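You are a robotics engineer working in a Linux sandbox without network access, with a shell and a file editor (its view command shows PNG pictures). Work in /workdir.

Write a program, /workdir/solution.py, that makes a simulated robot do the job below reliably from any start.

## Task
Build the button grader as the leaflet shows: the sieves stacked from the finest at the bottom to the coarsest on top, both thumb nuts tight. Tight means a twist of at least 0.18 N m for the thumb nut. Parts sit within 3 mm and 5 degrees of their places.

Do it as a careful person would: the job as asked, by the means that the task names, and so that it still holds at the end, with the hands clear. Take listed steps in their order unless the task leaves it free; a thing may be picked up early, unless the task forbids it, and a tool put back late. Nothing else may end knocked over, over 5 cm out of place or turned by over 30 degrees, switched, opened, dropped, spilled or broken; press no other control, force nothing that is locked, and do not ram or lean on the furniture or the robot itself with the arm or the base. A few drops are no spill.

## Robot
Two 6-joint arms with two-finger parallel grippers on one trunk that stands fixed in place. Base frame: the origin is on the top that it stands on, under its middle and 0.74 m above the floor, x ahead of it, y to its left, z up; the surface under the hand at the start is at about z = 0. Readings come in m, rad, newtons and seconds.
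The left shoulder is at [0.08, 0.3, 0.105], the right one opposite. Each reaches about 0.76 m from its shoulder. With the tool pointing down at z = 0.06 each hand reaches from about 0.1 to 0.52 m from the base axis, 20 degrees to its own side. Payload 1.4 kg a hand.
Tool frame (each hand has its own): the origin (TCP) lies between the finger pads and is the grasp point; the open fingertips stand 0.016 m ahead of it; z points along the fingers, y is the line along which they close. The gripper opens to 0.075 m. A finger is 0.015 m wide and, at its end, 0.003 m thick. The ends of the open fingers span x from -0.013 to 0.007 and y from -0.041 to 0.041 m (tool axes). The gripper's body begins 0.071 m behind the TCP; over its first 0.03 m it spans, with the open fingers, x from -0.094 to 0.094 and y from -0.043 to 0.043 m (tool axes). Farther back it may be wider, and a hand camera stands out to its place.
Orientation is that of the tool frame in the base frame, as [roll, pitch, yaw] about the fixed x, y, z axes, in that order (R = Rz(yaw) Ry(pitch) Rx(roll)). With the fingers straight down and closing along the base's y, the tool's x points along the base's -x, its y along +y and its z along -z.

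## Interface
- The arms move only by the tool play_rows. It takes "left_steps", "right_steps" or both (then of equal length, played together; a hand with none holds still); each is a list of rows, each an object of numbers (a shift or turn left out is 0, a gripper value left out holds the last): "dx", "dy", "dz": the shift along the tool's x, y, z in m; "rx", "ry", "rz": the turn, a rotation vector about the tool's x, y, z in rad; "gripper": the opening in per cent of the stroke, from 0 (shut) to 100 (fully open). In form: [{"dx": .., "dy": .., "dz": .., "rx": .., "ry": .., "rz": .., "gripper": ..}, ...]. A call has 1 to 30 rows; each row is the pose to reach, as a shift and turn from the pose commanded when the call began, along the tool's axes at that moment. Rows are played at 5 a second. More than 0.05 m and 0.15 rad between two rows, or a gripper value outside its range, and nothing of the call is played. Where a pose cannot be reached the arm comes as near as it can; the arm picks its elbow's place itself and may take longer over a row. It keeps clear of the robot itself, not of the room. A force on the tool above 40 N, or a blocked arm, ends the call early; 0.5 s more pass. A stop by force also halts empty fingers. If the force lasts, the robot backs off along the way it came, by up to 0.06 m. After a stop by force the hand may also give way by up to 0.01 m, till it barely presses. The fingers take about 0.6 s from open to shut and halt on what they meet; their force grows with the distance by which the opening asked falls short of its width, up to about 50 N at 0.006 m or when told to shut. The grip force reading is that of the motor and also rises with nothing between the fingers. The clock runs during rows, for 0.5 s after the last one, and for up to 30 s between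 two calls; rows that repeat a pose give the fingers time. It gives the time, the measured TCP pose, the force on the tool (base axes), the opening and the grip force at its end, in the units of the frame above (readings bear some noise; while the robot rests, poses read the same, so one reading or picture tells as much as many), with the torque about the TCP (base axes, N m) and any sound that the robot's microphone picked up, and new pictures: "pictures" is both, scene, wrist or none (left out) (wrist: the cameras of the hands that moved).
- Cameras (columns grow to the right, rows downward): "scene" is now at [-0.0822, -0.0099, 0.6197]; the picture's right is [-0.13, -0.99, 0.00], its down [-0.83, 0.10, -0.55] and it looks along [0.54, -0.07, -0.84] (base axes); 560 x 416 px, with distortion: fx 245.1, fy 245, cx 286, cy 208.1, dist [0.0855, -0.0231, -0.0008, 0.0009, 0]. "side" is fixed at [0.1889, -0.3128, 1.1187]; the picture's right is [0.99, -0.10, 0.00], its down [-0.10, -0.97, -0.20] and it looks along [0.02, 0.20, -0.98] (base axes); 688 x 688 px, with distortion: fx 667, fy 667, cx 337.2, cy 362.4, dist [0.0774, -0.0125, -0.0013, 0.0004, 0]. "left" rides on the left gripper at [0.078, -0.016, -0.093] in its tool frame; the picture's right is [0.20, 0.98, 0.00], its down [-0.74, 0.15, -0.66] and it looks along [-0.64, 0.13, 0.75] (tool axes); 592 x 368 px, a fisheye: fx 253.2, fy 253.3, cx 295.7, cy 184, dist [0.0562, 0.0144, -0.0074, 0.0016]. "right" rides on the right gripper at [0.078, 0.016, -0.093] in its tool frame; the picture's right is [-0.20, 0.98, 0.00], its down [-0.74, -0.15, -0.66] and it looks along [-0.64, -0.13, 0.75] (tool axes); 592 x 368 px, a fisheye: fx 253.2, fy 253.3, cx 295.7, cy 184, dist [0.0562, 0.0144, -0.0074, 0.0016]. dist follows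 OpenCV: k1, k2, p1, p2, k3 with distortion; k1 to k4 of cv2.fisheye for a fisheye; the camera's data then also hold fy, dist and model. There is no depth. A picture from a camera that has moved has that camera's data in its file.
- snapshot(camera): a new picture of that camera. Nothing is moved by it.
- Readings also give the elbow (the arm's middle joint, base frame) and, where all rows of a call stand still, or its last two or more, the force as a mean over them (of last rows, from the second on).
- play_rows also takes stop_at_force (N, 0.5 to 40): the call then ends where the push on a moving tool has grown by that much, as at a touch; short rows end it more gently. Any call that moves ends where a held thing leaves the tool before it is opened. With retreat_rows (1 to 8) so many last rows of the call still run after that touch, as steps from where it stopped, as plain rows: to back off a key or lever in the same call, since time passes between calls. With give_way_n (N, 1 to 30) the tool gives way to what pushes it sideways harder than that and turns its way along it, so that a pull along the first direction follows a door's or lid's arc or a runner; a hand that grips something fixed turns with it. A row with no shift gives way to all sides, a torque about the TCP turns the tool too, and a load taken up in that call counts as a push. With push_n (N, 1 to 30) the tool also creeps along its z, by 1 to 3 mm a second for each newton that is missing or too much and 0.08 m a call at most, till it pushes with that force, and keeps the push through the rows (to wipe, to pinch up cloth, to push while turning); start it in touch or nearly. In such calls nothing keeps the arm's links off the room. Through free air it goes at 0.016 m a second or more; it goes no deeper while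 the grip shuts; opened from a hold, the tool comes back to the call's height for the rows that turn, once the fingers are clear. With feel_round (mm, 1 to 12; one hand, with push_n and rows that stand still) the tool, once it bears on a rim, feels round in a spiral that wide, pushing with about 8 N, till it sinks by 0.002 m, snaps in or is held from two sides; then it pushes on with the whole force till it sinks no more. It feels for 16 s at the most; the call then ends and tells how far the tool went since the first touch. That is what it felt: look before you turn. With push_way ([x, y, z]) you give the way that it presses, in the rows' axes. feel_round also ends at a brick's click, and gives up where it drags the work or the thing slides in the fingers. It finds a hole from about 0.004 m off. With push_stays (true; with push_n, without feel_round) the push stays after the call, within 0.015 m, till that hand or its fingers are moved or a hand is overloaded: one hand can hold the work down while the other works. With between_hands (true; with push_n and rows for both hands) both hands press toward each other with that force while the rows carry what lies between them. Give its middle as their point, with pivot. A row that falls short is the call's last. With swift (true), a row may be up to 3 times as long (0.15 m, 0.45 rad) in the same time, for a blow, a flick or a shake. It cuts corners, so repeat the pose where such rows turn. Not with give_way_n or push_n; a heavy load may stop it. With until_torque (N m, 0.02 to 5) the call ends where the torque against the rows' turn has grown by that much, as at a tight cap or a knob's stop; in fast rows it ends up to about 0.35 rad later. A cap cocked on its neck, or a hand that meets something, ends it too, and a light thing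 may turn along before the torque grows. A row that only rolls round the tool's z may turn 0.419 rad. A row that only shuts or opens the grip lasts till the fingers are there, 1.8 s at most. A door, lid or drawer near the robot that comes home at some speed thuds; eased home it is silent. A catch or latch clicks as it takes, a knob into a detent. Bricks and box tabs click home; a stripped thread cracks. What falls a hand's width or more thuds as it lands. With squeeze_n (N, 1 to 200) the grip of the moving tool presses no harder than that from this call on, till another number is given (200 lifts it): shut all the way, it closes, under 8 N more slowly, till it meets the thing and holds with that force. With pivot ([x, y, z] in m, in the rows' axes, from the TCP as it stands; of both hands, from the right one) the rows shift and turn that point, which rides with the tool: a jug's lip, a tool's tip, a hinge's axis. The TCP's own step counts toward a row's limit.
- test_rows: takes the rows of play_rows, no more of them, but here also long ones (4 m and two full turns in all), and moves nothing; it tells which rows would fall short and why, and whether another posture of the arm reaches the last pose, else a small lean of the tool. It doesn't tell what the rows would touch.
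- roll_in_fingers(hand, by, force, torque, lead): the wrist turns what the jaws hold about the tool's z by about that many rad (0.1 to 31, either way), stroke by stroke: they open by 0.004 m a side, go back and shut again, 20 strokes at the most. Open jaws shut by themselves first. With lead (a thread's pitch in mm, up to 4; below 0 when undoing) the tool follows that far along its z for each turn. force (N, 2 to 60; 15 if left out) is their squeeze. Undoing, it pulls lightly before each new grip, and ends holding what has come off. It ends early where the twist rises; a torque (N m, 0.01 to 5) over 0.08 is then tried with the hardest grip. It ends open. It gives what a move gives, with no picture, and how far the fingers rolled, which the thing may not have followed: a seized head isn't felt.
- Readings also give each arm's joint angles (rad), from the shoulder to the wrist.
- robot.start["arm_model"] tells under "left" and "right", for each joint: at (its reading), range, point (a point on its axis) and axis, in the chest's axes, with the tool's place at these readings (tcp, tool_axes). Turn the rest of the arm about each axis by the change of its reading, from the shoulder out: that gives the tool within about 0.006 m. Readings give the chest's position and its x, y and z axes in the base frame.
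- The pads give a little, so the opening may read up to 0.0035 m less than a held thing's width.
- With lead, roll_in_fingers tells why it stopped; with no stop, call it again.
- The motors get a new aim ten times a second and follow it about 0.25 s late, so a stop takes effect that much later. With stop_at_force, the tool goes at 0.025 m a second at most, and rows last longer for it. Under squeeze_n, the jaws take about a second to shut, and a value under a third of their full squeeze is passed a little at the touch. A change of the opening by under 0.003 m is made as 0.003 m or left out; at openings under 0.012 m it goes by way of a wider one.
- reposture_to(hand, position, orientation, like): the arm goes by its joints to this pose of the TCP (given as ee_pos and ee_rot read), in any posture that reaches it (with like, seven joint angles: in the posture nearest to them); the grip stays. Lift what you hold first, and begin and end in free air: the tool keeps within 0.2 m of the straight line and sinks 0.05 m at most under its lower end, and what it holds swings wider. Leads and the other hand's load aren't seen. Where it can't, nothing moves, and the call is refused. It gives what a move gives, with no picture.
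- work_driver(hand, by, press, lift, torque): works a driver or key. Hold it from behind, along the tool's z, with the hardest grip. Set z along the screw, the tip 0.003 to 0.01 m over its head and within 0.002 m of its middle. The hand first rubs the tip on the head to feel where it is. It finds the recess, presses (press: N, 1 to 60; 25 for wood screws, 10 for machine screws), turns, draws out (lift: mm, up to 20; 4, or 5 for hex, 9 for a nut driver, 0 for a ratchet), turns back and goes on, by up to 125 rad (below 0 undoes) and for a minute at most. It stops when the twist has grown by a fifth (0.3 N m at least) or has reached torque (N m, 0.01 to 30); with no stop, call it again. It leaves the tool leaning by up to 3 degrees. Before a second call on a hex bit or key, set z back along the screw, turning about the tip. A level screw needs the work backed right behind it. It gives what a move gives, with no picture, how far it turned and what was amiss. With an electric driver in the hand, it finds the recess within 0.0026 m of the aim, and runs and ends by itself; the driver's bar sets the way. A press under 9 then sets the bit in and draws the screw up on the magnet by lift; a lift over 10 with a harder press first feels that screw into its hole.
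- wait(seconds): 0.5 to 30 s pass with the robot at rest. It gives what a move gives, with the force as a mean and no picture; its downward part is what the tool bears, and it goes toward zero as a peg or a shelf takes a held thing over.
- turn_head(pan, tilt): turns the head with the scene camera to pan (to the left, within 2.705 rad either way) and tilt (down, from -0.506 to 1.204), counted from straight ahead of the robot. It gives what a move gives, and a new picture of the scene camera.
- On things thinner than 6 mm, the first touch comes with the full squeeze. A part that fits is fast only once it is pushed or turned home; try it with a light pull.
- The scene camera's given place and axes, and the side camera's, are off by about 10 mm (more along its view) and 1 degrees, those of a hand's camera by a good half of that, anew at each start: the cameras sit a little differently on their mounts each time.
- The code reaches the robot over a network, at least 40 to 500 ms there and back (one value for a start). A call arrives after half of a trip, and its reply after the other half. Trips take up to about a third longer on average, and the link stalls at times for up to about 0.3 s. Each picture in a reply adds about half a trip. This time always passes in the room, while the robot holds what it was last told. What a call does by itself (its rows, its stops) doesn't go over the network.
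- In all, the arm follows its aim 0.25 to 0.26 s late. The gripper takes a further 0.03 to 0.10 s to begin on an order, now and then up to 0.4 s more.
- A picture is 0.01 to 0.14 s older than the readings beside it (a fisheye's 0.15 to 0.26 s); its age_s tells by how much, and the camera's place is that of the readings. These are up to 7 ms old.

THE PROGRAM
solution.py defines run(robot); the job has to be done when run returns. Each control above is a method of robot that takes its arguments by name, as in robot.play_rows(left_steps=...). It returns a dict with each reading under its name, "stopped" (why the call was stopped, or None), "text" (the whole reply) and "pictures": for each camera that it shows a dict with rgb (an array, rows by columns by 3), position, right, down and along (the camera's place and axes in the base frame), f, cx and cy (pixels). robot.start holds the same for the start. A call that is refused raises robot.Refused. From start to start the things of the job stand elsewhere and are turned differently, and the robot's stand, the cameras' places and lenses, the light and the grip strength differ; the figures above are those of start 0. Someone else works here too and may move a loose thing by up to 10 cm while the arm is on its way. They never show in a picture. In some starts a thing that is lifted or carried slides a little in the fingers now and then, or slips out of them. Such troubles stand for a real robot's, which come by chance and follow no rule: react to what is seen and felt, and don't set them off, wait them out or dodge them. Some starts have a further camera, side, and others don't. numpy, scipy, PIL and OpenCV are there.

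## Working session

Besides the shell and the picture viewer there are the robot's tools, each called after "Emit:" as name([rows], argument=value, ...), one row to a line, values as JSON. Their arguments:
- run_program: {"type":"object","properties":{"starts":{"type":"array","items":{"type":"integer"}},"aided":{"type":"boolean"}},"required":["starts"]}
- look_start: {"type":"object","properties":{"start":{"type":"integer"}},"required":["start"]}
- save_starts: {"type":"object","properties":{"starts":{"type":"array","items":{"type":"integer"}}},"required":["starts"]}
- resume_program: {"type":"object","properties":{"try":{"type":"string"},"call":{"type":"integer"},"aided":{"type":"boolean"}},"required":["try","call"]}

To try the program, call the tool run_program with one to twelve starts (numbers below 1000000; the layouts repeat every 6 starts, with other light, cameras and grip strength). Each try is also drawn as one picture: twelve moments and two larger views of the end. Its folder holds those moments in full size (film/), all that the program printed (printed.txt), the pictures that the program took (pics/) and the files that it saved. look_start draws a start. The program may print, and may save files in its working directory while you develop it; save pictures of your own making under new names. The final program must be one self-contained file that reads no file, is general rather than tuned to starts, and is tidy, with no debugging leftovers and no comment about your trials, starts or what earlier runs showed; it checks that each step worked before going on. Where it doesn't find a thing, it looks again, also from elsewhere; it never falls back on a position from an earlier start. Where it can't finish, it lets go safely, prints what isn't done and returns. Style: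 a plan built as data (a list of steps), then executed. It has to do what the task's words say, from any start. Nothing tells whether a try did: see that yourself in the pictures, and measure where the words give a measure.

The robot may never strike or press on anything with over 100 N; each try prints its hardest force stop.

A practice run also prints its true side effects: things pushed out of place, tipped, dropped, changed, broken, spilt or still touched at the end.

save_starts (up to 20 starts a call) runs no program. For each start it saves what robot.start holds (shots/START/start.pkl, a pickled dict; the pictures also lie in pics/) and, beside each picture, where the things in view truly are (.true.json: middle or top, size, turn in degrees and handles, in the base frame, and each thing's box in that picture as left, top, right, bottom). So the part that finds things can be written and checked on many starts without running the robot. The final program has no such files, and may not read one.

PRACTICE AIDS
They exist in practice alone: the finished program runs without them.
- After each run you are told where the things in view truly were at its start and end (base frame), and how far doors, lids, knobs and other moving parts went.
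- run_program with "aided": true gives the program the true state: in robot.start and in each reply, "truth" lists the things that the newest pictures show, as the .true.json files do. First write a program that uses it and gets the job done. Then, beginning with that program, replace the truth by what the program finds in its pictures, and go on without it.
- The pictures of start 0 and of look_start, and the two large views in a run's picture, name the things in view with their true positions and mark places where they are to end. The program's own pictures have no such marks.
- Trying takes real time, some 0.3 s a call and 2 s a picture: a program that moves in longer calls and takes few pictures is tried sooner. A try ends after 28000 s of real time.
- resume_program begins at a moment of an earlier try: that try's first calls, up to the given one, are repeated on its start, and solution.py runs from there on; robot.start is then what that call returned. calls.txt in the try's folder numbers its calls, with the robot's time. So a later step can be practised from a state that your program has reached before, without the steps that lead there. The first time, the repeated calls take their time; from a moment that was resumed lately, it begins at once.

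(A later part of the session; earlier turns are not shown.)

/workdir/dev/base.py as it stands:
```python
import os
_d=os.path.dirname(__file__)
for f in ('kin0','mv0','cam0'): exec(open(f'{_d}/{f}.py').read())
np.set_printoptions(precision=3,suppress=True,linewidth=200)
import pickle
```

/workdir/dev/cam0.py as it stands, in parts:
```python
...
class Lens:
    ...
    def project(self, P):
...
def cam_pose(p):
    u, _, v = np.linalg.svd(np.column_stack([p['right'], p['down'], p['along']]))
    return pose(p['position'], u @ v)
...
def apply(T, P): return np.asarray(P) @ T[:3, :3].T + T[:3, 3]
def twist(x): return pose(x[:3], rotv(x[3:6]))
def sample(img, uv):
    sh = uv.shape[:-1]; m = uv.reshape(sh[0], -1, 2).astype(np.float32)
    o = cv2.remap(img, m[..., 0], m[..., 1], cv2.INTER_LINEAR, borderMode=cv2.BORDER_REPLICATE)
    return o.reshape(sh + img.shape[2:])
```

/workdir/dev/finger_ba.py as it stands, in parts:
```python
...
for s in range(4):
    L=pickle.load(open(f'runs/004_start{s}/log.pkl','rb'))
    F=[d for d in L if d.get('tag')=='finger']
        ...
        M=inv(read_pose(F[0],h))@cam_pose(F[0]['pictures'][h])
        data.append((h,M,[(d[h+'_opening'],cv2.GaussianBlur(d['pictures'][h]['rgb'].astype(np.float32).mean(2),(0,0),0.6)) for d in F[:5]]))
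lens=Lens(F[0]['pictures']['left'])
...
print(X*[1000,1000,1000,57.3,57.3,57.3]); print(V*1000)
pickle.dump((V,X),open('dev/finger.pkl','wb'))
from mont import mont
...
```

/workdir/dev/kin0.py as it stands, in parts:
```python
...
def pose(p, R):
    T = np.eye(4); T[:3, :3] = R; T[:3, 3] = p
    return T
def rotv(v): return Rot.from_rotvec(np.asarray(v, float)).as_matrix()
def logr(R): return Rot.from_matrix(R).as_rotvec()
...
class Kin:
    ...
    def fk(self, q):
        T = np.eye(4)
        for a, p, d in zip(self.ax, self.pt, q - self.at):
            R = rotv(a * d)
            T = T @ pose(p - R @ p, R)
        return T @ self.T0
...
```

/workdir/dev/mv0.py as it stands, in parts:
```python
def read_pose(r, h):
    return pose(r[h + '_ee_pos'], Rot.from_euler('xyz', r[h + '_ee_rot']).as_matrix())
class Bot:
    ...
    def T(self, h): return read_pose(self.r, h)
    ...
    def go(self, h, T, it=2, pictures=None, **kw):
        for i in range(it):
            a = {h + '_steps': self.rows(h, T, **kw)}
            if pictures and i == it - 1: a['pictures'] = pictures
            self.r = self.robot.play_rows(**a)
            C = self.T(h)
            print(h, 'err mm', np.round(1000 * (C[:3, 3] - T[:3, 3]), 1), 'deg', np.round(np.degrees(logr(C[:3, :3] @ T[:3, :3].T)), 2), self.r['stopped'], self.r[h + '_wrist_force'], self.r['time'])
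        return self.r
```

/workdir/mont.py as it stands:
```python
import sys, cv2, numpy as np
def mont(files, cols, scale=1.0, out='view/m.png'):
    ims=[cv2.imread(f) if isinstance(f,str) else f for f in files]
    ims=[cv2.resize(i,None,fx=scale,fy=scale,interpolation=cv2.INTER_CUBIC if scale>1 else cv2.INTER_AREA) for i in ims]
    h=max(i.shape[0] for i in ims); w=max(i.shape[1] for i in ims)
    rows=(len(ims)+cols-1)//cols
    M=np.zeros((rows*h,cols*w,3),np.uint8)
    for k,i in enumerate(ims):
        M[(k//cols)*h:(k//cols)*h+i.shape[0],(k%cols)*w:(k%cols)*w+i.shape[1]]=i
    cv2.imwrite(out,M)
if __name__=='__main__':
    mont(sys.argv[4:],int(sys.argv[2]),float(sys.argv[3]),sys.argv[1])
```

View /workdir/view/m.png

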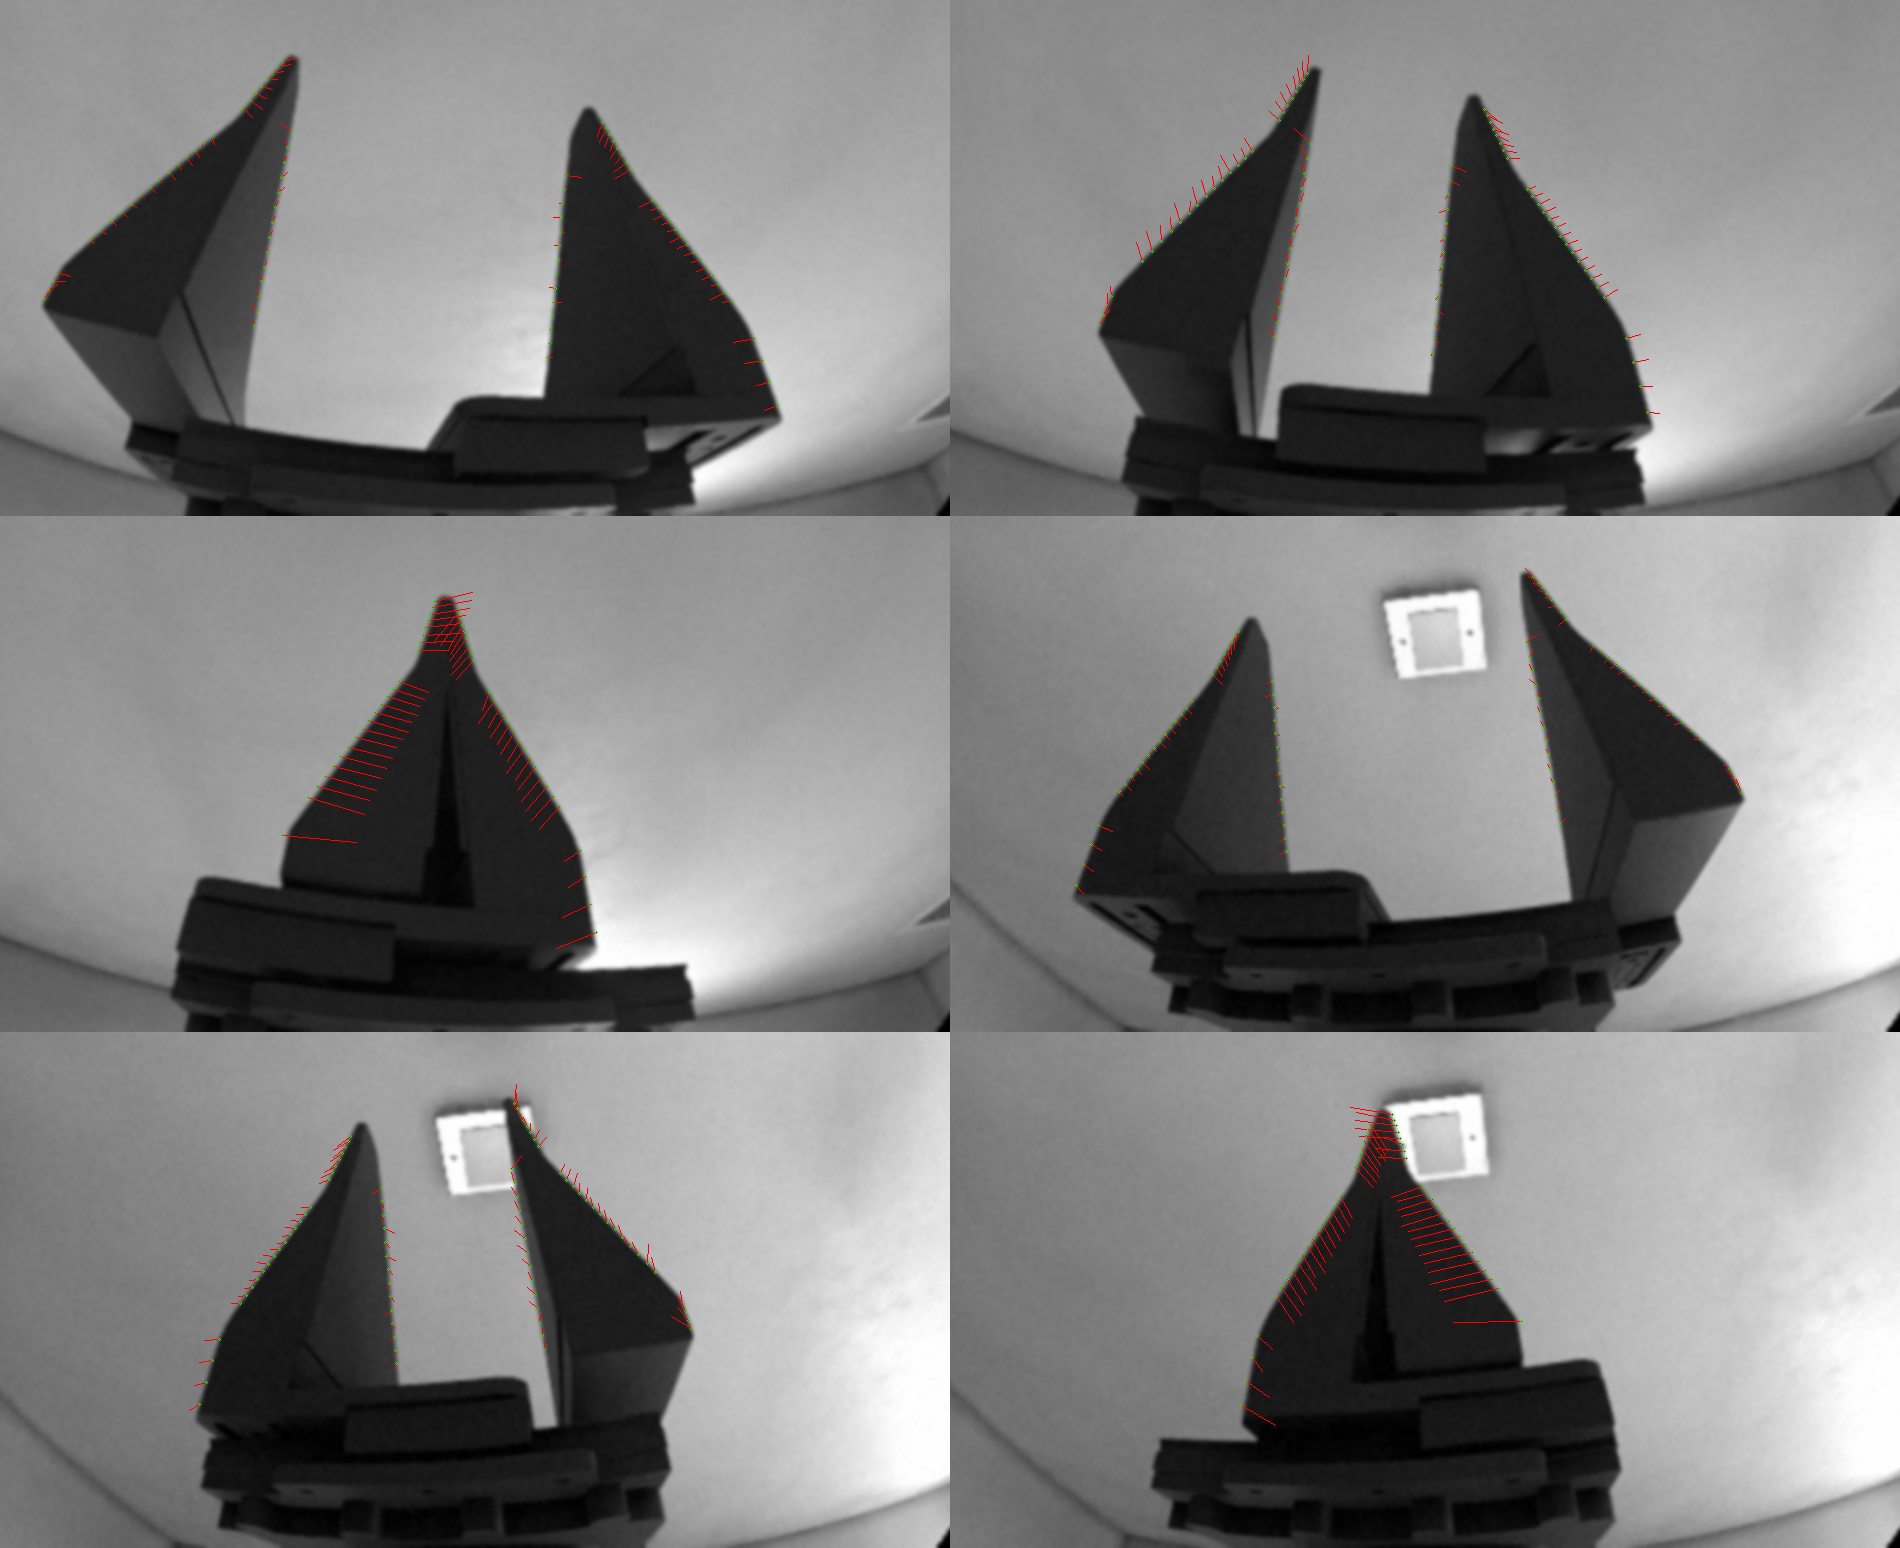

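```bash
cd /workdir; sed -i 's/for d in F\[:5\]/for d in F[:4]/; /^from mont/,$d' dev/finger_ba.py; python3 dev/finger_ba.py | tail -24
```

```text
2 2317 0.08970774419707914 0.1436131384762658
2 2322 0.0888805320236473 0.1434737192089573
2 2326 0.08693650518672275 0.14246906713492397
[[  1.889  -0.17   -1.112  -0.138  -0.323   0.052]
 [ -5.273   1.341   1.352  -0.024  -0.263  -0.104]
 [  5.968   2.268  -5.072   0.39    0.652   0.536]
 [  1.048   1.28  -12.251  -0.368  -0.285  -0.529]
 [  1.278  -0.308   6.762  -0.152   0.328   0.168]
 [ -2.254  -6.14  -28.128   0.277   0.095  -0.181]
 [ -6.532  -0.001   0.6     0.265  -0.368   0.386]
 [ -3.198  -9.949  13.688  -0.374   0.251   0.427]]
[[[  8.979  -2.824  12.783]
  [  9.424  -7.545 -14.058]
  [  9.534 -25.501 -56.5  ]
  [  8.451 -25.756 -63.611]
  [ -1.769   0.749  13.556]
  [-50.381  -2.486 -40.877]]

 [[  9.374   3.46    9.815]
  [  9.786   7.366 -14.43 ]
  [  9.397  23.255 -51.581]
  [  8.208  24.247 -70.973]
  [ -1.7    -0.457  12.692]
  [-50.135   2.375 -41.132]]]
```

```bash
cd /workdir; python3 - <<'E'
import pickle, cv2, numpy as np
from mont import mont
L=pickle.load(open('runs/004_start3/log.pkl','rb'))
P=[d for d in L if d.get('tag','finger')!='finger']
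def g(i): return np.ascontiguousarray(i[::-1,::-1,::-1][110:])
mont([g(P[k]['pictures'][h]['rgb']) for k,h in ((4,'left'),(4,'right'),(11,'left'),(11,'right'),(14,'left'),(14,'right'),(20,'left'),(20,'right'))],2,1.6)
E
```

```text
(no output)
```

View /workdir/view/m.png

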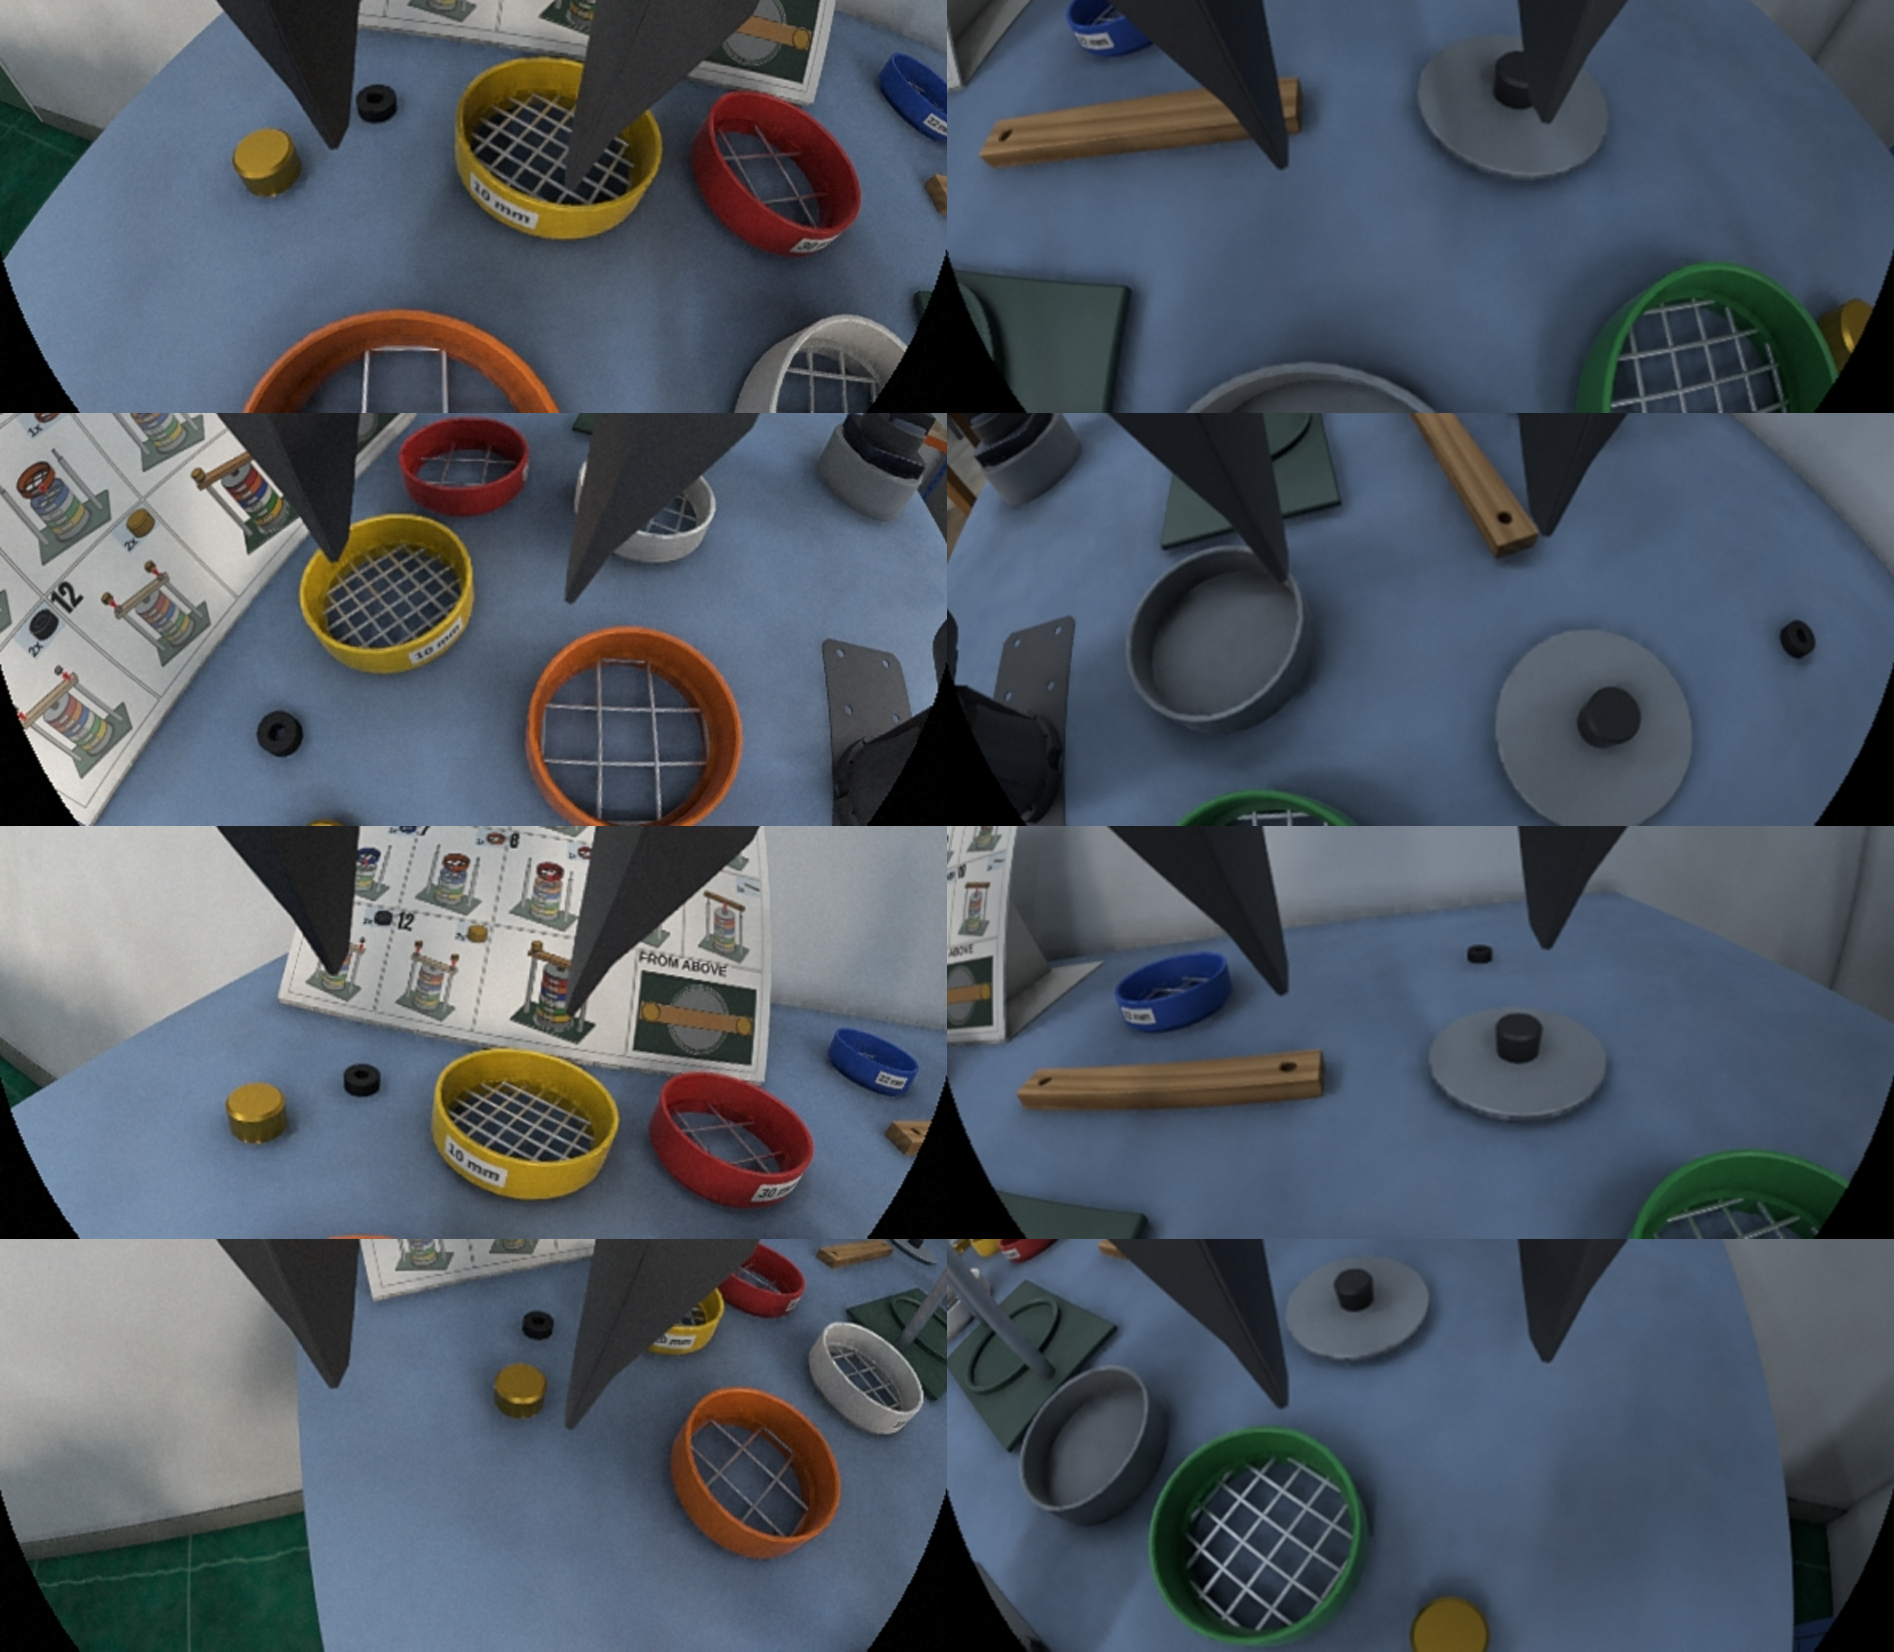

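```bash
cd /workdir
cat > dev/trk0.py <<'E'
class Shape:
    def __init__(self, tubes=(), boxes=(), step=0.004):
        self.tubes, self.boxes = list(tubes), list(boxes)
        rows = []
        for x, y, ri, ro, z0, z1 in self.tubes:
            for r, s in ((ro, 1), (ri, -1)):
                if r <= 0: continue
                n = int(max(20, 2 * np.pi * r / step)); a = np.arange(n) * 2 * np.pi / n
                u = np.stack([np.cos(a), np.sin(a), 0 * a], 1)
                for z, w in ((z0, -1), (z1, 1)):
                    rows.append(np.hstack([u * r + [x, y, z], s * u, np.tile([0, 0, w], (n, 1))]))
        for lo, hi in self.boxes:
            lo, hi = np.array(lo), np.array(hi); E = np.eye(3)
            for k in range(3):
                i, j = (k + 1) % 3, (k + 2) % 3; n = int(max(3, (hi[k] - lo[k]) / step)); t = (np.arange(n) + 0.5) / n
                for si in (-1, 1):
                    for sj in (-1, 1):
                        P = np.zeros((n, 3)); P[:, k] = lo[k] + t * (hi[k] - lo[k]); P[:, i] = (hi if si > 0 else lo)[i]; P[:, j] = (hi if sj > 0 else lo)[j]
                        rows.append(np.hstack([P, np.tile(si * E[i], (n, 1)), np.tile(sj * E[j], (n, 1))]))
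        E = np.vstack(rows); self.P, self.N1, self.N2 = E[:, :3], E[:, 3:6], E[:, 6:]
        self.step = step
    def blocks(self, eye, P, shrink=2e-4):
        d = P - eye; hit = np.zeros(len(P), bool); d = np.where(np.abs(d) < 1e-9, 1e-9, d)
        for x, y, ri, ro, z0, z1 in self.tubes:
            a, b = (z0 + shrink - eye[2]) / d[:, 2], (z1 - shrink - eye[2]) / d[:, 2]
            t0, t1 = np.maximum(np.minimum(a, b), 0), np.minimum(np.maximum(a, b), 1)
            e = eye[:2] - [x, y]; h = d[:, :2]
            tc = np.clip(-(h @ e) / (h * h).sum(1), t0, np.maximum(t0, t1))
            rad = lambda t: np.linalg.norm(e + t[:, None] * h, axis=1)
            hit |= (t0 < t1) & (rad(tc) < ro - shrink) & (np.maximum(rad(t0), rad(t1)) > (ri + shrink if ri else -1))
        for lo, hi in self.boxes:
            a, b = (np.array(lo) + shrink - eye) / d, (np.array(hi) - shrink - eye) / d
            hit |= np.maximum(np.minimum(a, b).max(1), 0) < np.minimum(np.maximum(a, b).min(1), 1)
        return hit
    def outline(self, eye):
        v = eye - self.P; v /= np.linalg.norm(v, axis=1)[:, None]
        a, b = (v * self.N1).sum(1), (v * self.N2).sum(1)
        m = a * b < 0
        P, Tg, O = [self.P[m]], [np.cross(self.N1[m], self.N2[m])], [self.N1[m] + self.N2[m]]
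        for x, y, ri, ro, z0, z1 in self.tubes:
            e = eye[:2] - [x, y]; D = np.linalg.norm(e)
            if D > ro * 1.02:
                n = int(max(2, (z1 - z0) / self.step)); z = z0 + (np.arange(n) + 0.5) / n * (z1 - z0)
                for s in (-1, 1):
                    an = np.arctan2(e[1], e[0]) + s * np.arccos(ro / D); u = np.array([np.cos(an), np.sin(an), 0])
                    P.append(np.outer(z, [0, 0, 1]) + u * ro + [x, y, 0]); Tg.append(np.tile([0, 0, 1.], (n, 1))); O.append(np.tile(u, (n, 1)))
        P, Tg, O = np.vstack(P), np.vstack(Tg), np.vstack(O)
        v = P - eye; O2 = np.cross(Tg, v); O2 /= np.linalg.norm(O2, axis=1)[:, None]; O2 *= np.sign((O2 * O).sum(1))[:, None]
        Q = P + O2 * 0.006 * np.linalg.norm(v, axis=1)[:, None]
        ok = ~self.blocks(eye, P) & ~self.blocks(eye, eye + (Q - eye) * 4)
        return P[ok], Tg[ok], O2[ok]
FINGER = np.array([[[6.6, -2.8, 15.3], [7.0, -7.5, -11.6], [7.1, -25.5, -54.0], [6.1, -25.8, -61.1], [-4.2, 0.7, 16.1], [-52.8, -2.5, -38.4]],
                   [[7.0, 3.5, 12.3], [7.4, 7.4, -11.9], [7.0, 23.3, -49.1], [5.8, 24.2, -68.5], [-4.1, -0.5, 15.2], [-52.5, 2.4, -38.6]]]) / 1000
def finger_mask(lens, M, op, h, shape, grow=4):
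    m = np.zeros(shape[:2], np.uint8)
    for s in (-1, 1):
        V = np.array([[7, 0, 16], [7, 3, 16], [-4, 0, 16], [-4, 3, 16], [7, 7.5, -12], [7, 0, -12], [-30, 7.5, -12], [7, 26, -54], [7, 26, -71], [7, 0, -71], [-53, 2, -38], [-60, 2, -71], [-50, 26, -60]]) / 1000
        V[:, 1] = s * (V[:, 1] + op / 2)
        for part in (V[:7], V[4:]):
            t = np.linspace(0, 1, 5)[:, None, None, None]
            W = (part[:, None] * t + part[None] * (1 - t)).reshape(-1, 3)
            cv2.fillConvexPoly(m, cv2.convexHull(lens.project(apply(inv(M), W)).round().astype(np.int32)), 1)
    y = np.linspace(-0.07, 0.07, 15)
    top = lens.project(apply(inv(M), np.stack([0 * y + 0.007, y, 0 * y - 0.064], 1)))
    cv2.fillPoly(m, [np.vstack([top, [top[-1, 0], 900], [top[0, 0], 900]]).astype(np.int32)], 1)
    return cv2.dilate(m, np.ones((2 * grow + 1,) * 2, np.uint8))
def chroma(img):
    l = np.log(img + 6.0)
    return np.stack([l[..., 0] - l[..., 1], l[..., 2] - l[..., 1], l.mean(-1)], -1)
E
sed -i "s/('kin0','mv0','cam0')/('kin0','mv0','cam0','trk0')/" dev/base.py
cat > dev/col.py <<'E'
from base import *
import json
names=['yellow','green','white','blue','orange','red']
acc={}
for s in range(20):
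    d=pickle.load(open(f'shots/{s}/start.pkl','rb'))
    for cam in ('scene',):
        p=d['pictures'][cam]; img=p['rgb'].astype(np.float32)
        med=np.median(chroma(img[270:330,200:250].reshape(-1,3)),0)
        print(s,med,np.median(chroma(img[10:50,260:320].reshape(-1,3)),0),[np.median(chroma(d['pictures'][h]['rgb'][200:250,270:330].reshape(-1,3).astype(np.float32)),0) for h in ('right',)])
E
python3 dev/col.py
```

```text
0 [-0.177  0.166  4.799] [-0.04   0.013  5.019] [array([-0.203,  0.199,  4.765], dtype=float32)]
1 [-0.21   0.198  4.779] [-0.081  0.063  5.191] [array([-0.219,  0.216,  4.738], dtype=float32)]
2 [-0.161  0.15   4.721] [-0.017 -0.018  5.138] [array([-0.207,  0.194,  4.572], dtype=float32)]
3 [-0.196  0.214  4.642] [-0.055  0.053  4.985] [array([-0.2  ,  0.223,  4.81 ], dtype=float32)]
4 [-0.191  0.169  4.732] [-0.041 -0.006  5.134] [array([-0.138,  0.146,  4.505], dtype=float32)]
5 [-0.157  0.146  4.619] [-0.041  0.     4.804] [array([-0.231,  0.189,  4.549], dtype=float32)]
6 [-0.175  0.189  4.754] [-0.034  0.031  5.079] [array([-0.197,  0.184,  4.692], dtype=float32)]
7 [-0.154  0.158  4.611] [-0.019  0.     5.079] [array([-0.191,  0.191,  4.784], dtype=float32)]
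8 [-0.196  0.195  4.966] [-0.065  0.066  5.061] [array([-0.24 ,  0.238,  4.74 ], dtype=float32)]
9 [-0.215  0.258  4.721] [-0.081  0.094  5.066] [array([-0.197,  0.238,  4.718], dtype=float32)]
10 [-0.111  0.126  4.714] [ 0.019 -0.027  5.017] [array([-0.171,  0.169,  4.667], dtype=float32)]
11 [-0.143  0.165  4.741] [-0.014  0.013  5.008] [array([-0.186,  0.189,  4.883], dtype=float32)]
12 [-0.167  0.178  4.665] [-0.033  0.039  5.017] [array([-0.233,  0.207,  4.644], dtype=float32)]
13 [-0.178  0.2    4.853] [-0.036  0.041  5.145] [array([-0.218,  0.215,  4.617], dtype=float32)]
14 [-0.158  0.16   4.818] [-0.023  0.     5.189] [array([-0.232,  0.192,  4.499], dtype=float32)]
15 [-0.173  0.14   4.884] [-0.034  0.005  5.333] [array([-0.158,  0.154,  4.806], dtype=float32)]
16 [-0.154  0.191  4.526] [-0.015  0.042  4.941] [array([-0.167,  0.174,  4.344], dtype=float32)]
17 [-0.116  0.153  4.694] [0.    0.011 5.161] [array([-0.221,  0.211,  4.821], dtype=float32)]
18 [-0.182  0.17   4.707] [-0.038  0.006  5.073] [array([-0.186,  0.203,  4.662], dtype=float32)]
19 [-0.132  0.126  4.778] [-0.063  0.034  4.756] [array([-0.143,  0.174,  4.567], dtype=float32)]
```

```bash
cd /workdir; cat > dev/campose.py <<'E'
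from base import *
import sys, json
sys.path.insert(0,'.')
REF={'yellow':(200,160,20),'green':(30,110,40),'white':(190,190,190),'blue':(25,55,150),'orange':(190,90,30),'red':(150,30,35),'bar':(150,110,65),'nut':(150,115,25),'base':(50,70,62),'lid':(115,122,128),'pan':(95,100,105)}
def feat(img):
    s=img.sum(-1)+30
    return np.stack([(img[...,0]-img[...,1])/s,(img[...,2]-img[...,1])/s],-1)
def like(F,name):
    c=feat(np.array(REF[name],np.float32)); sg=0.035+0.2*np.linalg.norm(c)
    return np.exp(-0.5*((F-c)**2).sum(-1)/sg**2).astype(np.float32)
SIEVE=Shape([(0,0,0.047,0.05,0.004,0.03),(0,0,0.042,0.0462,0.0,0.005)])
def things(s):
    t=json.load(open(f'shots/{s}/pics/000_scene.true.json'))['things']
    sv=[x for x in t if x['name']=='sieve']; assert len(sv)==6
    return {n:np.array(x['centre'][:2]+[0]) for n,x in zip(['yellow','green','white','blue','orange','red'],sv)}
def edges(img,uv,n,reach,mode):
    t=np.arange(-reach-1.5,reach+1.51,0.5); tg=np.stack([-n[:,1],n[:,0]],1)
    pr=sum(sample(img,uv[:,None]+t[None,:,None]*n[:,None]+k*tg[:,None]) for k in (-1,0,1))/3
    g=pr[:,:-3]-pr[:,3:]; tt=(t[3:]+t[:-3])/2
    if mode=='rgb': g=np.linalg.norm(g,axis=-1)
    k=np.clip((g*(1-0.4*(tt/(reach+1))**2)).argmax(1),1,g.shape[1]-2); i=np.arange(len(k))
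    a,b,c=g[i,k-1],g[i,k],g[i,k+1]
    off=tt[k]+np.clip(0.25*(a-c)/np.minimum(a-2*b+c,-1e-6),-.5,.5)
    return off,(b>(12 if mode=='rgb' else 0.12))&(b>=a)&(b>=c)
def fit_cam(p,C,objs,mask,shape=SIEVE):
    lens=Lens(p); img=cv2.GaussianBlur(p['rgb'].astype(np.float32),(0,0),0.6); F=feat(cv2.GaussianBlur(img,(0,0),0.8))
    Lk={n:like(F,n) for n in objs}
    if 'white' in Lk: Lk['white']*=np.clip((img.mean(-1)/np.median(img.mean(-1))-1.0)*4,0,1)
    H,W=img.shape[:2]
    def valid(uv):
        ok=(uv[:,0]>3)&(uv[:,0]<W-4)&(uv[:,1]>3)&(uv[:,1]<H-4)&(np.linalg.norm(uv-lens.c,axis=1)<288)
        q=np.clip(uv.round().astype(int),0,[W-1,H-1]); return ok&(mask[q[:,1],q[:,0]]==0)
    a=np.linspace(0,6.28,30); ring=np.vstack([np.stack([0.0485*np.cos(a),0.0485*np.sin(a),0*a+z],1) for z in (0.028,0.02)])
    Lb={n:cv2.GaussianBlur(Lk[n],(0,0),3) for n in Lk}
    best=(-1,None)
    for rx in np.arange(-6,6.1,1):
        for ry in np.arange(-6,6.1,1):
            for rz in (-4,0,4):
                Cc=C@twist(np.r_[0,0,0,np.radians([rx,ry,rz])]); sc=0
                for n,c in objs.items():
                    if n=='white': continue
                    uv=lens.project(apply(inv(Cc),ring+c)); sc+=(sample(Lb[n],uv[None])[0]*valid(uv)).sum()
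                if sc>best[0]: best=(sc,Cc)
    C0=C; C=best[1]
    for reach,mode in ((14,'l'),(10,'l'),(7,'l'),(5,'l'),(3,'l'),(2.5,'rgb'),(2,'rgb'),(1.5,'rgb')):
        Ps=[];Es=[];Ns=[];who=[]
        for n,c in objs.items():
            P,Tg,O=shape.outline(C[:3,3]-c); P=P+c
            Ci=inv(C); uv=lens.project(apply(Ci,P)); d=lens.project(apply(Ci,P+1e-4*Tg))-uv; o=lens.project(apply(Ci,P+1e-4*O))-uv
            nn=np.stack([d[:,1],-d[:,0]],1); nn/=np.linalg.norm(nn,axis=1)[:,None]; nn*=np.sign((nn*o).sum(1))[:,None]
            ok=valid(uv)&(P[:,2]>0.02)
            if not ok.any(): continue
            P,uv,nn=P[ok],uv[ok],nn[ok]
            off,ok=edges(img if mode=='rgb' else Lk[n],uv,nn,reach,mode)
            Ps.append(P[ok]);Es.append((uv+off[:,None]*nn)[ok]);Ns.append(nn[ok]); who+=[n]*ok.sum()
        if not Ps: return None
        P,E,N=map(np.vstack,(Ps,Es,Ns))
        if len(P)<30: return None
        def res(x): return ((lens.project(apply(inv(C@twist(x)),P))-E)*N).sum(1)
        r=least_squares(res,np.zeros(6),loss='cauchy',f_scale=reach/4,x_scale=0.001); C=C@twist(r.x)
    cov=np.linalg.inv(r.jac.T@r.jac+1e-3*np.eye(6))*0.25
    return C,len(P),np.median(np.abs(r.fun)),np.sqrt(np.diag(cov)),E,(P,N,who)
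if __name__=='__main__':
    V,X=pickle.load(open('dev/finger.pkl','rb'))
    out=[]
    for s in range(4):
        L=pickle.load(open(f'runs/004_start{s}/log.pkl','rb')); objs=things(s)
        if s==1: objs.pop('yellow')
        F0=[d for d in L if d.get('tag')=='finger'][0]
        for hi,h in enumerate(('left','right')):
            M=pose([-0.0024,0,0.0025],np.eye(3))@inv(read_pose(F0,h))@cam_pose(F0['pictures'][h])@twist(X[2*s+hi])
            for d in L:
                if d.get('tag')=='finger': continue
                p=d['pictures'][h]; T=read_pose(d,h)
                r=fit_cam(p,T@M,objs,finger_mask(Lens(p),M,d[h+'_opening'],h,p['rgb'].shape))
                if r is None: continue
                Tt=r[0]@inv(M)
                out.append(dict(s=s,h=h,T=T,Tt=Tt,q=np.array(d[h+'_joint angles']),n=r[1],res=r[2],sd=r[3],tag=d.get('tag'),f=d[h+'_wrist_force'],M=M,C=r[0],E=r[4],PN=r[5],am=L[0]['arm_model'][h]))
                if s in (0,3) and r[3][3:].max()<0.004: print(s,h[0],f"{str(d.get('tag')):28}",r[1],round(r[2],2),np.round((Tt[:3,3]-T[:3,3])*1000,1),np.round(np.degrees(logr(Tt[:3,:3]@T[:3,:3].T)),1),np.round(r[3].max()*1000,1))
    pickle.dump(out,open('dev/campose.pkl','wb'))
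E
time python3 dev/campose.py
```

```text
0 l (0.3, 0.3, 0.12, 0, 0)       153 0.19 [0.2 0.2 1.7] [-0.2  0.2  2.5] 2.9
0 l (0.24, 0.3, 0.12, 0, 0)      176 0.3 [-1.4 -0.   5.9] [0.7 0.2 3. ] 2.0
0 l (0.3, 0.3, 0.12, 0, 0)       141 0.24 [-0.3  0.2  6. ] [0.5 0.4 2.6] 2.0
0 l (0.3, 0.3, 0.07, 0, 0)       136 0.25 [-0.4 -0.7  3.6] [ 0.1 -0.2  2.5] 2.2
0 l (0.3, 0.3, 0.17, 0, 0)       146 0.28 [0.1 2.  6.4] [0.2 0.1 2.5] 2.8
0 l (0.3, 0.3, 0.12, 40, 0)      101 0.34 [-2.4  2.5  4.3] [-0.4 -0.9  1.6] 3.9
0 l (0.3, 0.3, 0.12, 0, 0)       156 0.22 [-1.1 -0.1  3.7] [ 0.4 -0.2  2.9] 2.7
0 l (0.3, 0.3, 0.12, -40, 0)     195 0.23 [-3.2  0.6  3.9] [ 0.2 -0.3  2.8] 1.4
0 l (0.3, 0.3, 0.12, -80, 0)     159 0.5 [-2.9  3.8  6.6] [0.6 0.9 2.9] 3.4
0 l (0.3, 0.3, 0.12, -40, 0)     201 0.23 [-2.7 -0.4  4.4] [ 0.5 -0.1  2.2] 1.9
0 l (0.3, 0.3, 0.12, 0, 15)      123 0.24 [-3.1  0.2  0.7] [-0.8 -0.8  1.6] 3.2
0 l (0.3, 0.3, 0.12, 0, -10)     148 0.24 [2.7 0.7 5.8] [1.4 0.1 2.4] 2.0
0 l (0.3, 0.3, 0.12, 0, 0, 20)   145 0.28 [ 0.3 -0.7  4.7] [ 0.9 -0.5  2.4] 2.4
0 l (0.3, 0.3, 0.12, 0, 0, -20)  171 0.18 [-2.1  0.1  3.7] [0.3 0.2 2.3] 1.6
0 l (0.3, 0.4, 0.12, 0, 0)       127 0.17 [-0.4 -2.8  4.5] [-0.2 -0.3  2.2] 2.4
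0 l (0.25, 0.45, 0.12, -30, 0)   166 0.22 [-0.4 -3.5  0.9] [-0.7 -0.   2.5] 2.6
0 l (0.35, 0.45, 0.12, -60, 0)   147 0.21 [-0.1  4.8  7.1] [-0.3  0.8  2.7] 1.7
0 r (0.35, 0.45, 0.12, -60, 0)   91 0.14 [ 3.6 -0.   5.6] [-0.6  0.7 -1.6] 2.2
3 l (0.36, 0.3, 0.12, 0, 0)      154 0.13 [1.5 0.8 0.9] [-2.4 -3.8  0.2] 2.7
3 l (0.3, 0.3, 0.12, 0, 0)       217 0.16 [ 1.5 -0.1 -0.2] [-2.4 -3.7  0.1] 1.4
3 l (0.24, 0.3, 0.12, 0, 0)      251 0.15 [ 1.4 -1.5 -0.2] [-2.4 -3.9 -0.1] 1.1
3 l (0.3, 0.3, 0.12, 0, 0)       247 0.16 [ 0.9 -0.2 -0.5] [-2.5 -3.7  0. ] 1.3
3 l (0.3, 0.3, 0.07, 0, 0)       179 0.18 [ 0.4 -0.8  0.8] [-2.3 -3.7 -0.1] 1.4
3 l (0.3, 0.3, 0.17, 0, 0)       240 0.13 [ 3.6  1.1 -0.7] [-2.5 -4.1  0.1] 1.6
3 l (0.3, 0.3, 0.12, 40, 0)      136 0.17 [1.9 1.5 3.1] [-1.8 -3.1 -0.5] 2.7
3 l (0.3, 0.3, 0.12, 40, 0)      131 0.12 [1.7 2.5 3. ] [-1.7 -3.3  0.5] 2.7
3 l (0.3, 0.3, 0.12, 0, 0)       220 0.18 [0.8 0.7 0. ] [-2.4 -3.7  0.5] 1.5
3 l (0.3, 0.3, 0.12, -40, 0)     208 0.14 [ 0.6 -1.8  0.7] [-2.2 -3.   0.6] 1.7
3 l (0.3, 0.3, 0.12, -80, 0)     198 0.23 [-0.9 -2.7  1.2] [-2.5 -3.1  0.7] 2.2
3 l (0.3, 0.3, 0.12, -40, 0)     225 0.19 [ 0.8 -2.9 -0.5] [-2.5 -3.1 -0.4] 1.3
3 l (0.3, 0.3, 0.12, 0, 15)      202 0.12 [0.4 0.1 3.6] [-2.2 -3.3 -0.9] 1.6
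3 l (0.3, 0.3, 0.12, 0, 30)      150 0.22 [-5.7  0.3  9.9] [-1.2 -3.7 -1.1] 2.7
3 l (0.3, 0.3, 0.12, 0, -10)     223 0.17 [ 2.9 -0.  -3.2] [-2.1 -4.1  0.3] 1.5
3 l (0.3, 0.3, 0.12, 0, 0, 20)   187 0.16 [-0.9 -3.1 -2.3] [-3.4 -2.9  0.3] 1.6
3 l (0.3, 0.3, 0.12, 0, 0, -20)  218 0.19 [1.4 4.1 0.7] [-1.  -3.9  0.2] 1.5
3 l (0.3, 0.4, 0.12, 0, 0)       167 0.2 [ 2.5  2.5 -2.1] [-1.7 -4.   0. ] 1.8
3 l (0.25, 0.45, 0.12, -30, 0)   175 0.21 [0.3 4.  1.2] [-0.4 -4.5  0.3] 1.9
3 l (0.35, 0.45, 0.12, -60, 0)   144 0.34 [0.5 6.6 6.5] [ 0.2 -3.   0.8] 2.5
3 r (0.3, 0.3, 0.12, -40, 0)     109 0.2 [ 2.9 -3.6  3.4] [-1.7  1.4  1.9] 3.7
3 r (0.3, 0.3, 0.12, -80, 0)     110 0.19 [-4.7 -0.8  1.5] [-1.8  1.   0.6] 4.0
3 r (0.3, 0.3, 0.12, -40, 0)     104 0.14 [1.9 1.8 5. ] [-2.2  1.2  2.3] 3.8
3 r (0.3, 0.3, 0.12, 0, 0, -20)  78 0.24 [1.2 1.2 4.8] [-1.7  2.1  1.7] 2.8
3 r (0.35, 0.45, 0.12, -60, 0)   101 0.18 [11.6 -1.1  8. ] [-0.5  3.4  2.3] 2.9
3 r (0.3, 0.3, 0.27, -30, 35)    173 0.24 [-10.5  -2.2  -3. ] [-1.6  0.6  0.3] 4.0
real	0m57.207s
user	0m56.282s
sys	0m0.482s
```

```bash
cd /workdir; cat > dev/errfit.py <<'E'
from base import *
out=pickle.load(open('dev/campose.pkl','rb'))
d0=pickle.load(open('shots/0/start.pkl','rb')); lens=Lens(d0['pictures']['left'])
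idx=[0,1,3,4,5,6]
def jac(K,q):
    T=np.eye(4); A=[];Pt=[]
    for a,p,d in zip(K.ax,K.pt,q-K.at):
        A.append(T[:3,:3]@a); Pt.append(apply(T,p)); R=rotv(a*d); T=T@pose(p-R@p,R)
    return np.array(A),np.array(Pt),T@K.T0
def grav(K,q):
    A,P,T=jac(K,q)
    ms=[(1,1.47,(P[1]+P[2])/2),(2,0.98,(P[2]+P[3])/2),(3,0.47,P[4]),(4,0.4,P[5]),(5,0.55,apply(T,[-0.04,0,-0.085]))]
    return np.array([sum(m*np.cross(c-P[j],[0,0,-9.81])@A[j] for l,m,c in ms if l>=j) for j in range(6)])
for s in range(4):
  for h in ('left','right'):
    D=[o for o in out if o['s']==s and o['h']==h and o['res']<0.4 and o['n']>70]
    K=Kin(D[0]['am'],np.array([0,0,0.105]))
    fe=np.array([K.fk(o['q'][idx])[:3,3]-o['T'][:3,3] for o in D])
    G=[grav(K,o['q'][idx]) for o in D]; Gm=np.mean(G,0)
    names=['yellow','green','white','blue','orange','red']
    def cam(o,g,x):
        q=o['q'][idx]; dq=x[:6]+np.r_[0,x[6:9],x[8],0]*(g-Gm)
        return K.fk(q+dq)@inv(K.fk(q))@o['T']@o['M']@twist(x[9:15])
    def pres(o,C,x):
        P,N,who=o['PN']; P=P+np.c_[x[15:27].reshape(6,2),np.full(6,x[27])][[names.index(w) for w in who]]
        return ((lens.project(apply(inv(C),P))-o['E'])*N).sum(1)
    def res(x):
        return np.concatenate([pres(o,cam(o,g,x),x)*0.3 for o,g in zip(D,G)]+[x[:6]/0.05,x[6:9]/0.01,x[9:12]/0.0015,x[12:15]/0.004,x[15:27]/0.0004,x[27:]/0.001])
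    r=least_squares(res,np.zeros(28),loss='soft_l1',f_scale=0.5,x_scale=0.001,max_nfev=15); x=r.x
    rm=[np.median(np.abs(pres(o,cam(o,g,x),x))) for o,g in zip(D,G)]
    print(s,h,len(D),'fk err',np.abs(fe).max(0)*1000,'\n  off deg',np.degrees(x[:6]),'sag deg/Nm',np.degrees(x[6:9]),'mount',x[9:12]*1000,np.degrees(x[12:15]),'z',x[27]*1000,'\n  res',np.round(rm,1))
E
time python3 dev/errfit.py
```

```text
0 left 23 fk err [0.606 0.419 0.625] 
  off deg [-0.356 -0.464  1.025 -0.135  0.34   2.805] sag deg/Nm [ 0.022 -0.031  0.493] mount [ 0.073  2.069 -3.642] [-0.342 -0.096 -0.147] z -2.794137881419698 
  res [0.6 1.2 0.4 0.4 0.3 0.6 1.  1.1 0.8 0.5 0.5 0.7 0.7 1.3 0.6 1.9 1.8 0.8 0.7 1.6 0.6 0.7 0.8]
0 right 13 fk err [0.434 0.393 0.274] 
  off deg [ 0.384 -1.179  1.911 -1.391  0.864  2.121] sag deg/Nm [0.125 1.196 0.084] mount [-0.566  4.74  -5.407] [-0.383  0.037  0.104] z -1.1959163420368812 
  res [0.7 0.7 0.7 1.3 1.  1.3 0.8 1.3 2.2 0.7 2.7 0.7 0.5]
1 left 17 fk err [0.443 0.405 0.593] 
  off deg [ 0.043 -0.257  1.826 -1.903  0.486  1.684] sag deg/Nm [0.001 0.069 0.391] mount [ 0.267  4.146 -3.018] [ 0.093 -0.088 -0.106] z -5.008038397887706 
  res [0.8 0.4 0.9 0.6 1.  0.5 0.4 0.6 0.7 0.9 0.8 0.9 0.7 1.3 0.4 0.9 0.4]
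1 right 17 fk err [0.363 0.587 0.409] 
  off deg [ 0.356  0.777  0.748  1.593  3.04  -0.215] sag deg/Nm [-0.049  0.438  0.336] mount [-0.849  3.027 -4.258] [-0.172  0.156  0.023] z -6.744325091209514 
  res [0.8 1.4 1.6 0.5 0.6 1.2 0.7 0.9 0.7 1.4 0.7 0.8 0.5 2.3 0.9 1.2 0.7]
2 left 25 fk err [0.469 0.416 0.442] 
  off deg [ 0.7    0.863  0.579 -0.659  1.098 -3.414] sag deg/Nm [-0.138 -0.026 -0.11 ] mount [ 2.838  3.272 -4.667] [-0.25  -0.72   0.184] z -2.1060103956198635 
  res [0.6 0.8 0.5 0.6 0.8 0.4 0.4 1.6 0.5 1.3 0.7 0.8 0.7 0.8 1.1 0.3 2.1 1.2 0.7 0.5 2.2 1.2 0.4 0.9 0.7]
2 right 17 fk err [0.646 0.383 0.529] 
  off deg [ 0.176  0.9    0.828  0.565  1.329 -1.821] sag deg/Nm [-0.216  0.283 -0.049] mount [-3.47   4.754 -6.868] [-0.313  0.908 -0.924] z -2.981102350337392 
  res [0.9 0.5 1.  0.9 1.5 0.8 0.9 1.1 1.4 1.4 0.6 0.5 0.7 2.4 0.9 1.1 0.7]
3 left 25 fk err [0.437 0.475 0.542] 
  off deg [-0.69  -2.538  5.591 -6.857 -1.96  -0.59 ] sag deg/Nm [ 0.238 -0.258  0.288] mount [ 0.052 10.557 -7.878] [ 0.243 -0.112 -0.197] z -4.077572374859879 
  res [1.1 0.6 0.3 0.9 0.5 0.6 1.1 1.3 0.5 1.3 0.7 0.6 0.7 0.7 0.8 0.9 1.6 0.8 0.5 0.7 0.5 0.8 1.2 0.7 0.5]
3 right 9 fk err [0.327 0.519 0.448] 
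  off deg [ 0.601  2.025 -0.748  1.184  1.825 -0.796] sag deg/Nm [-0.222 -0.785 -0.562] mount [  0.085   4.666 -10.22 ] [-0.273 -0.036  0.103] z -0.12524663484753648 
  res [0.8 1.2 0.9 1.1 0.7 3.2 2.2 0.9 0.6]
real	0m13.706s
user	0m22.127s
sys	0m0.118s
```

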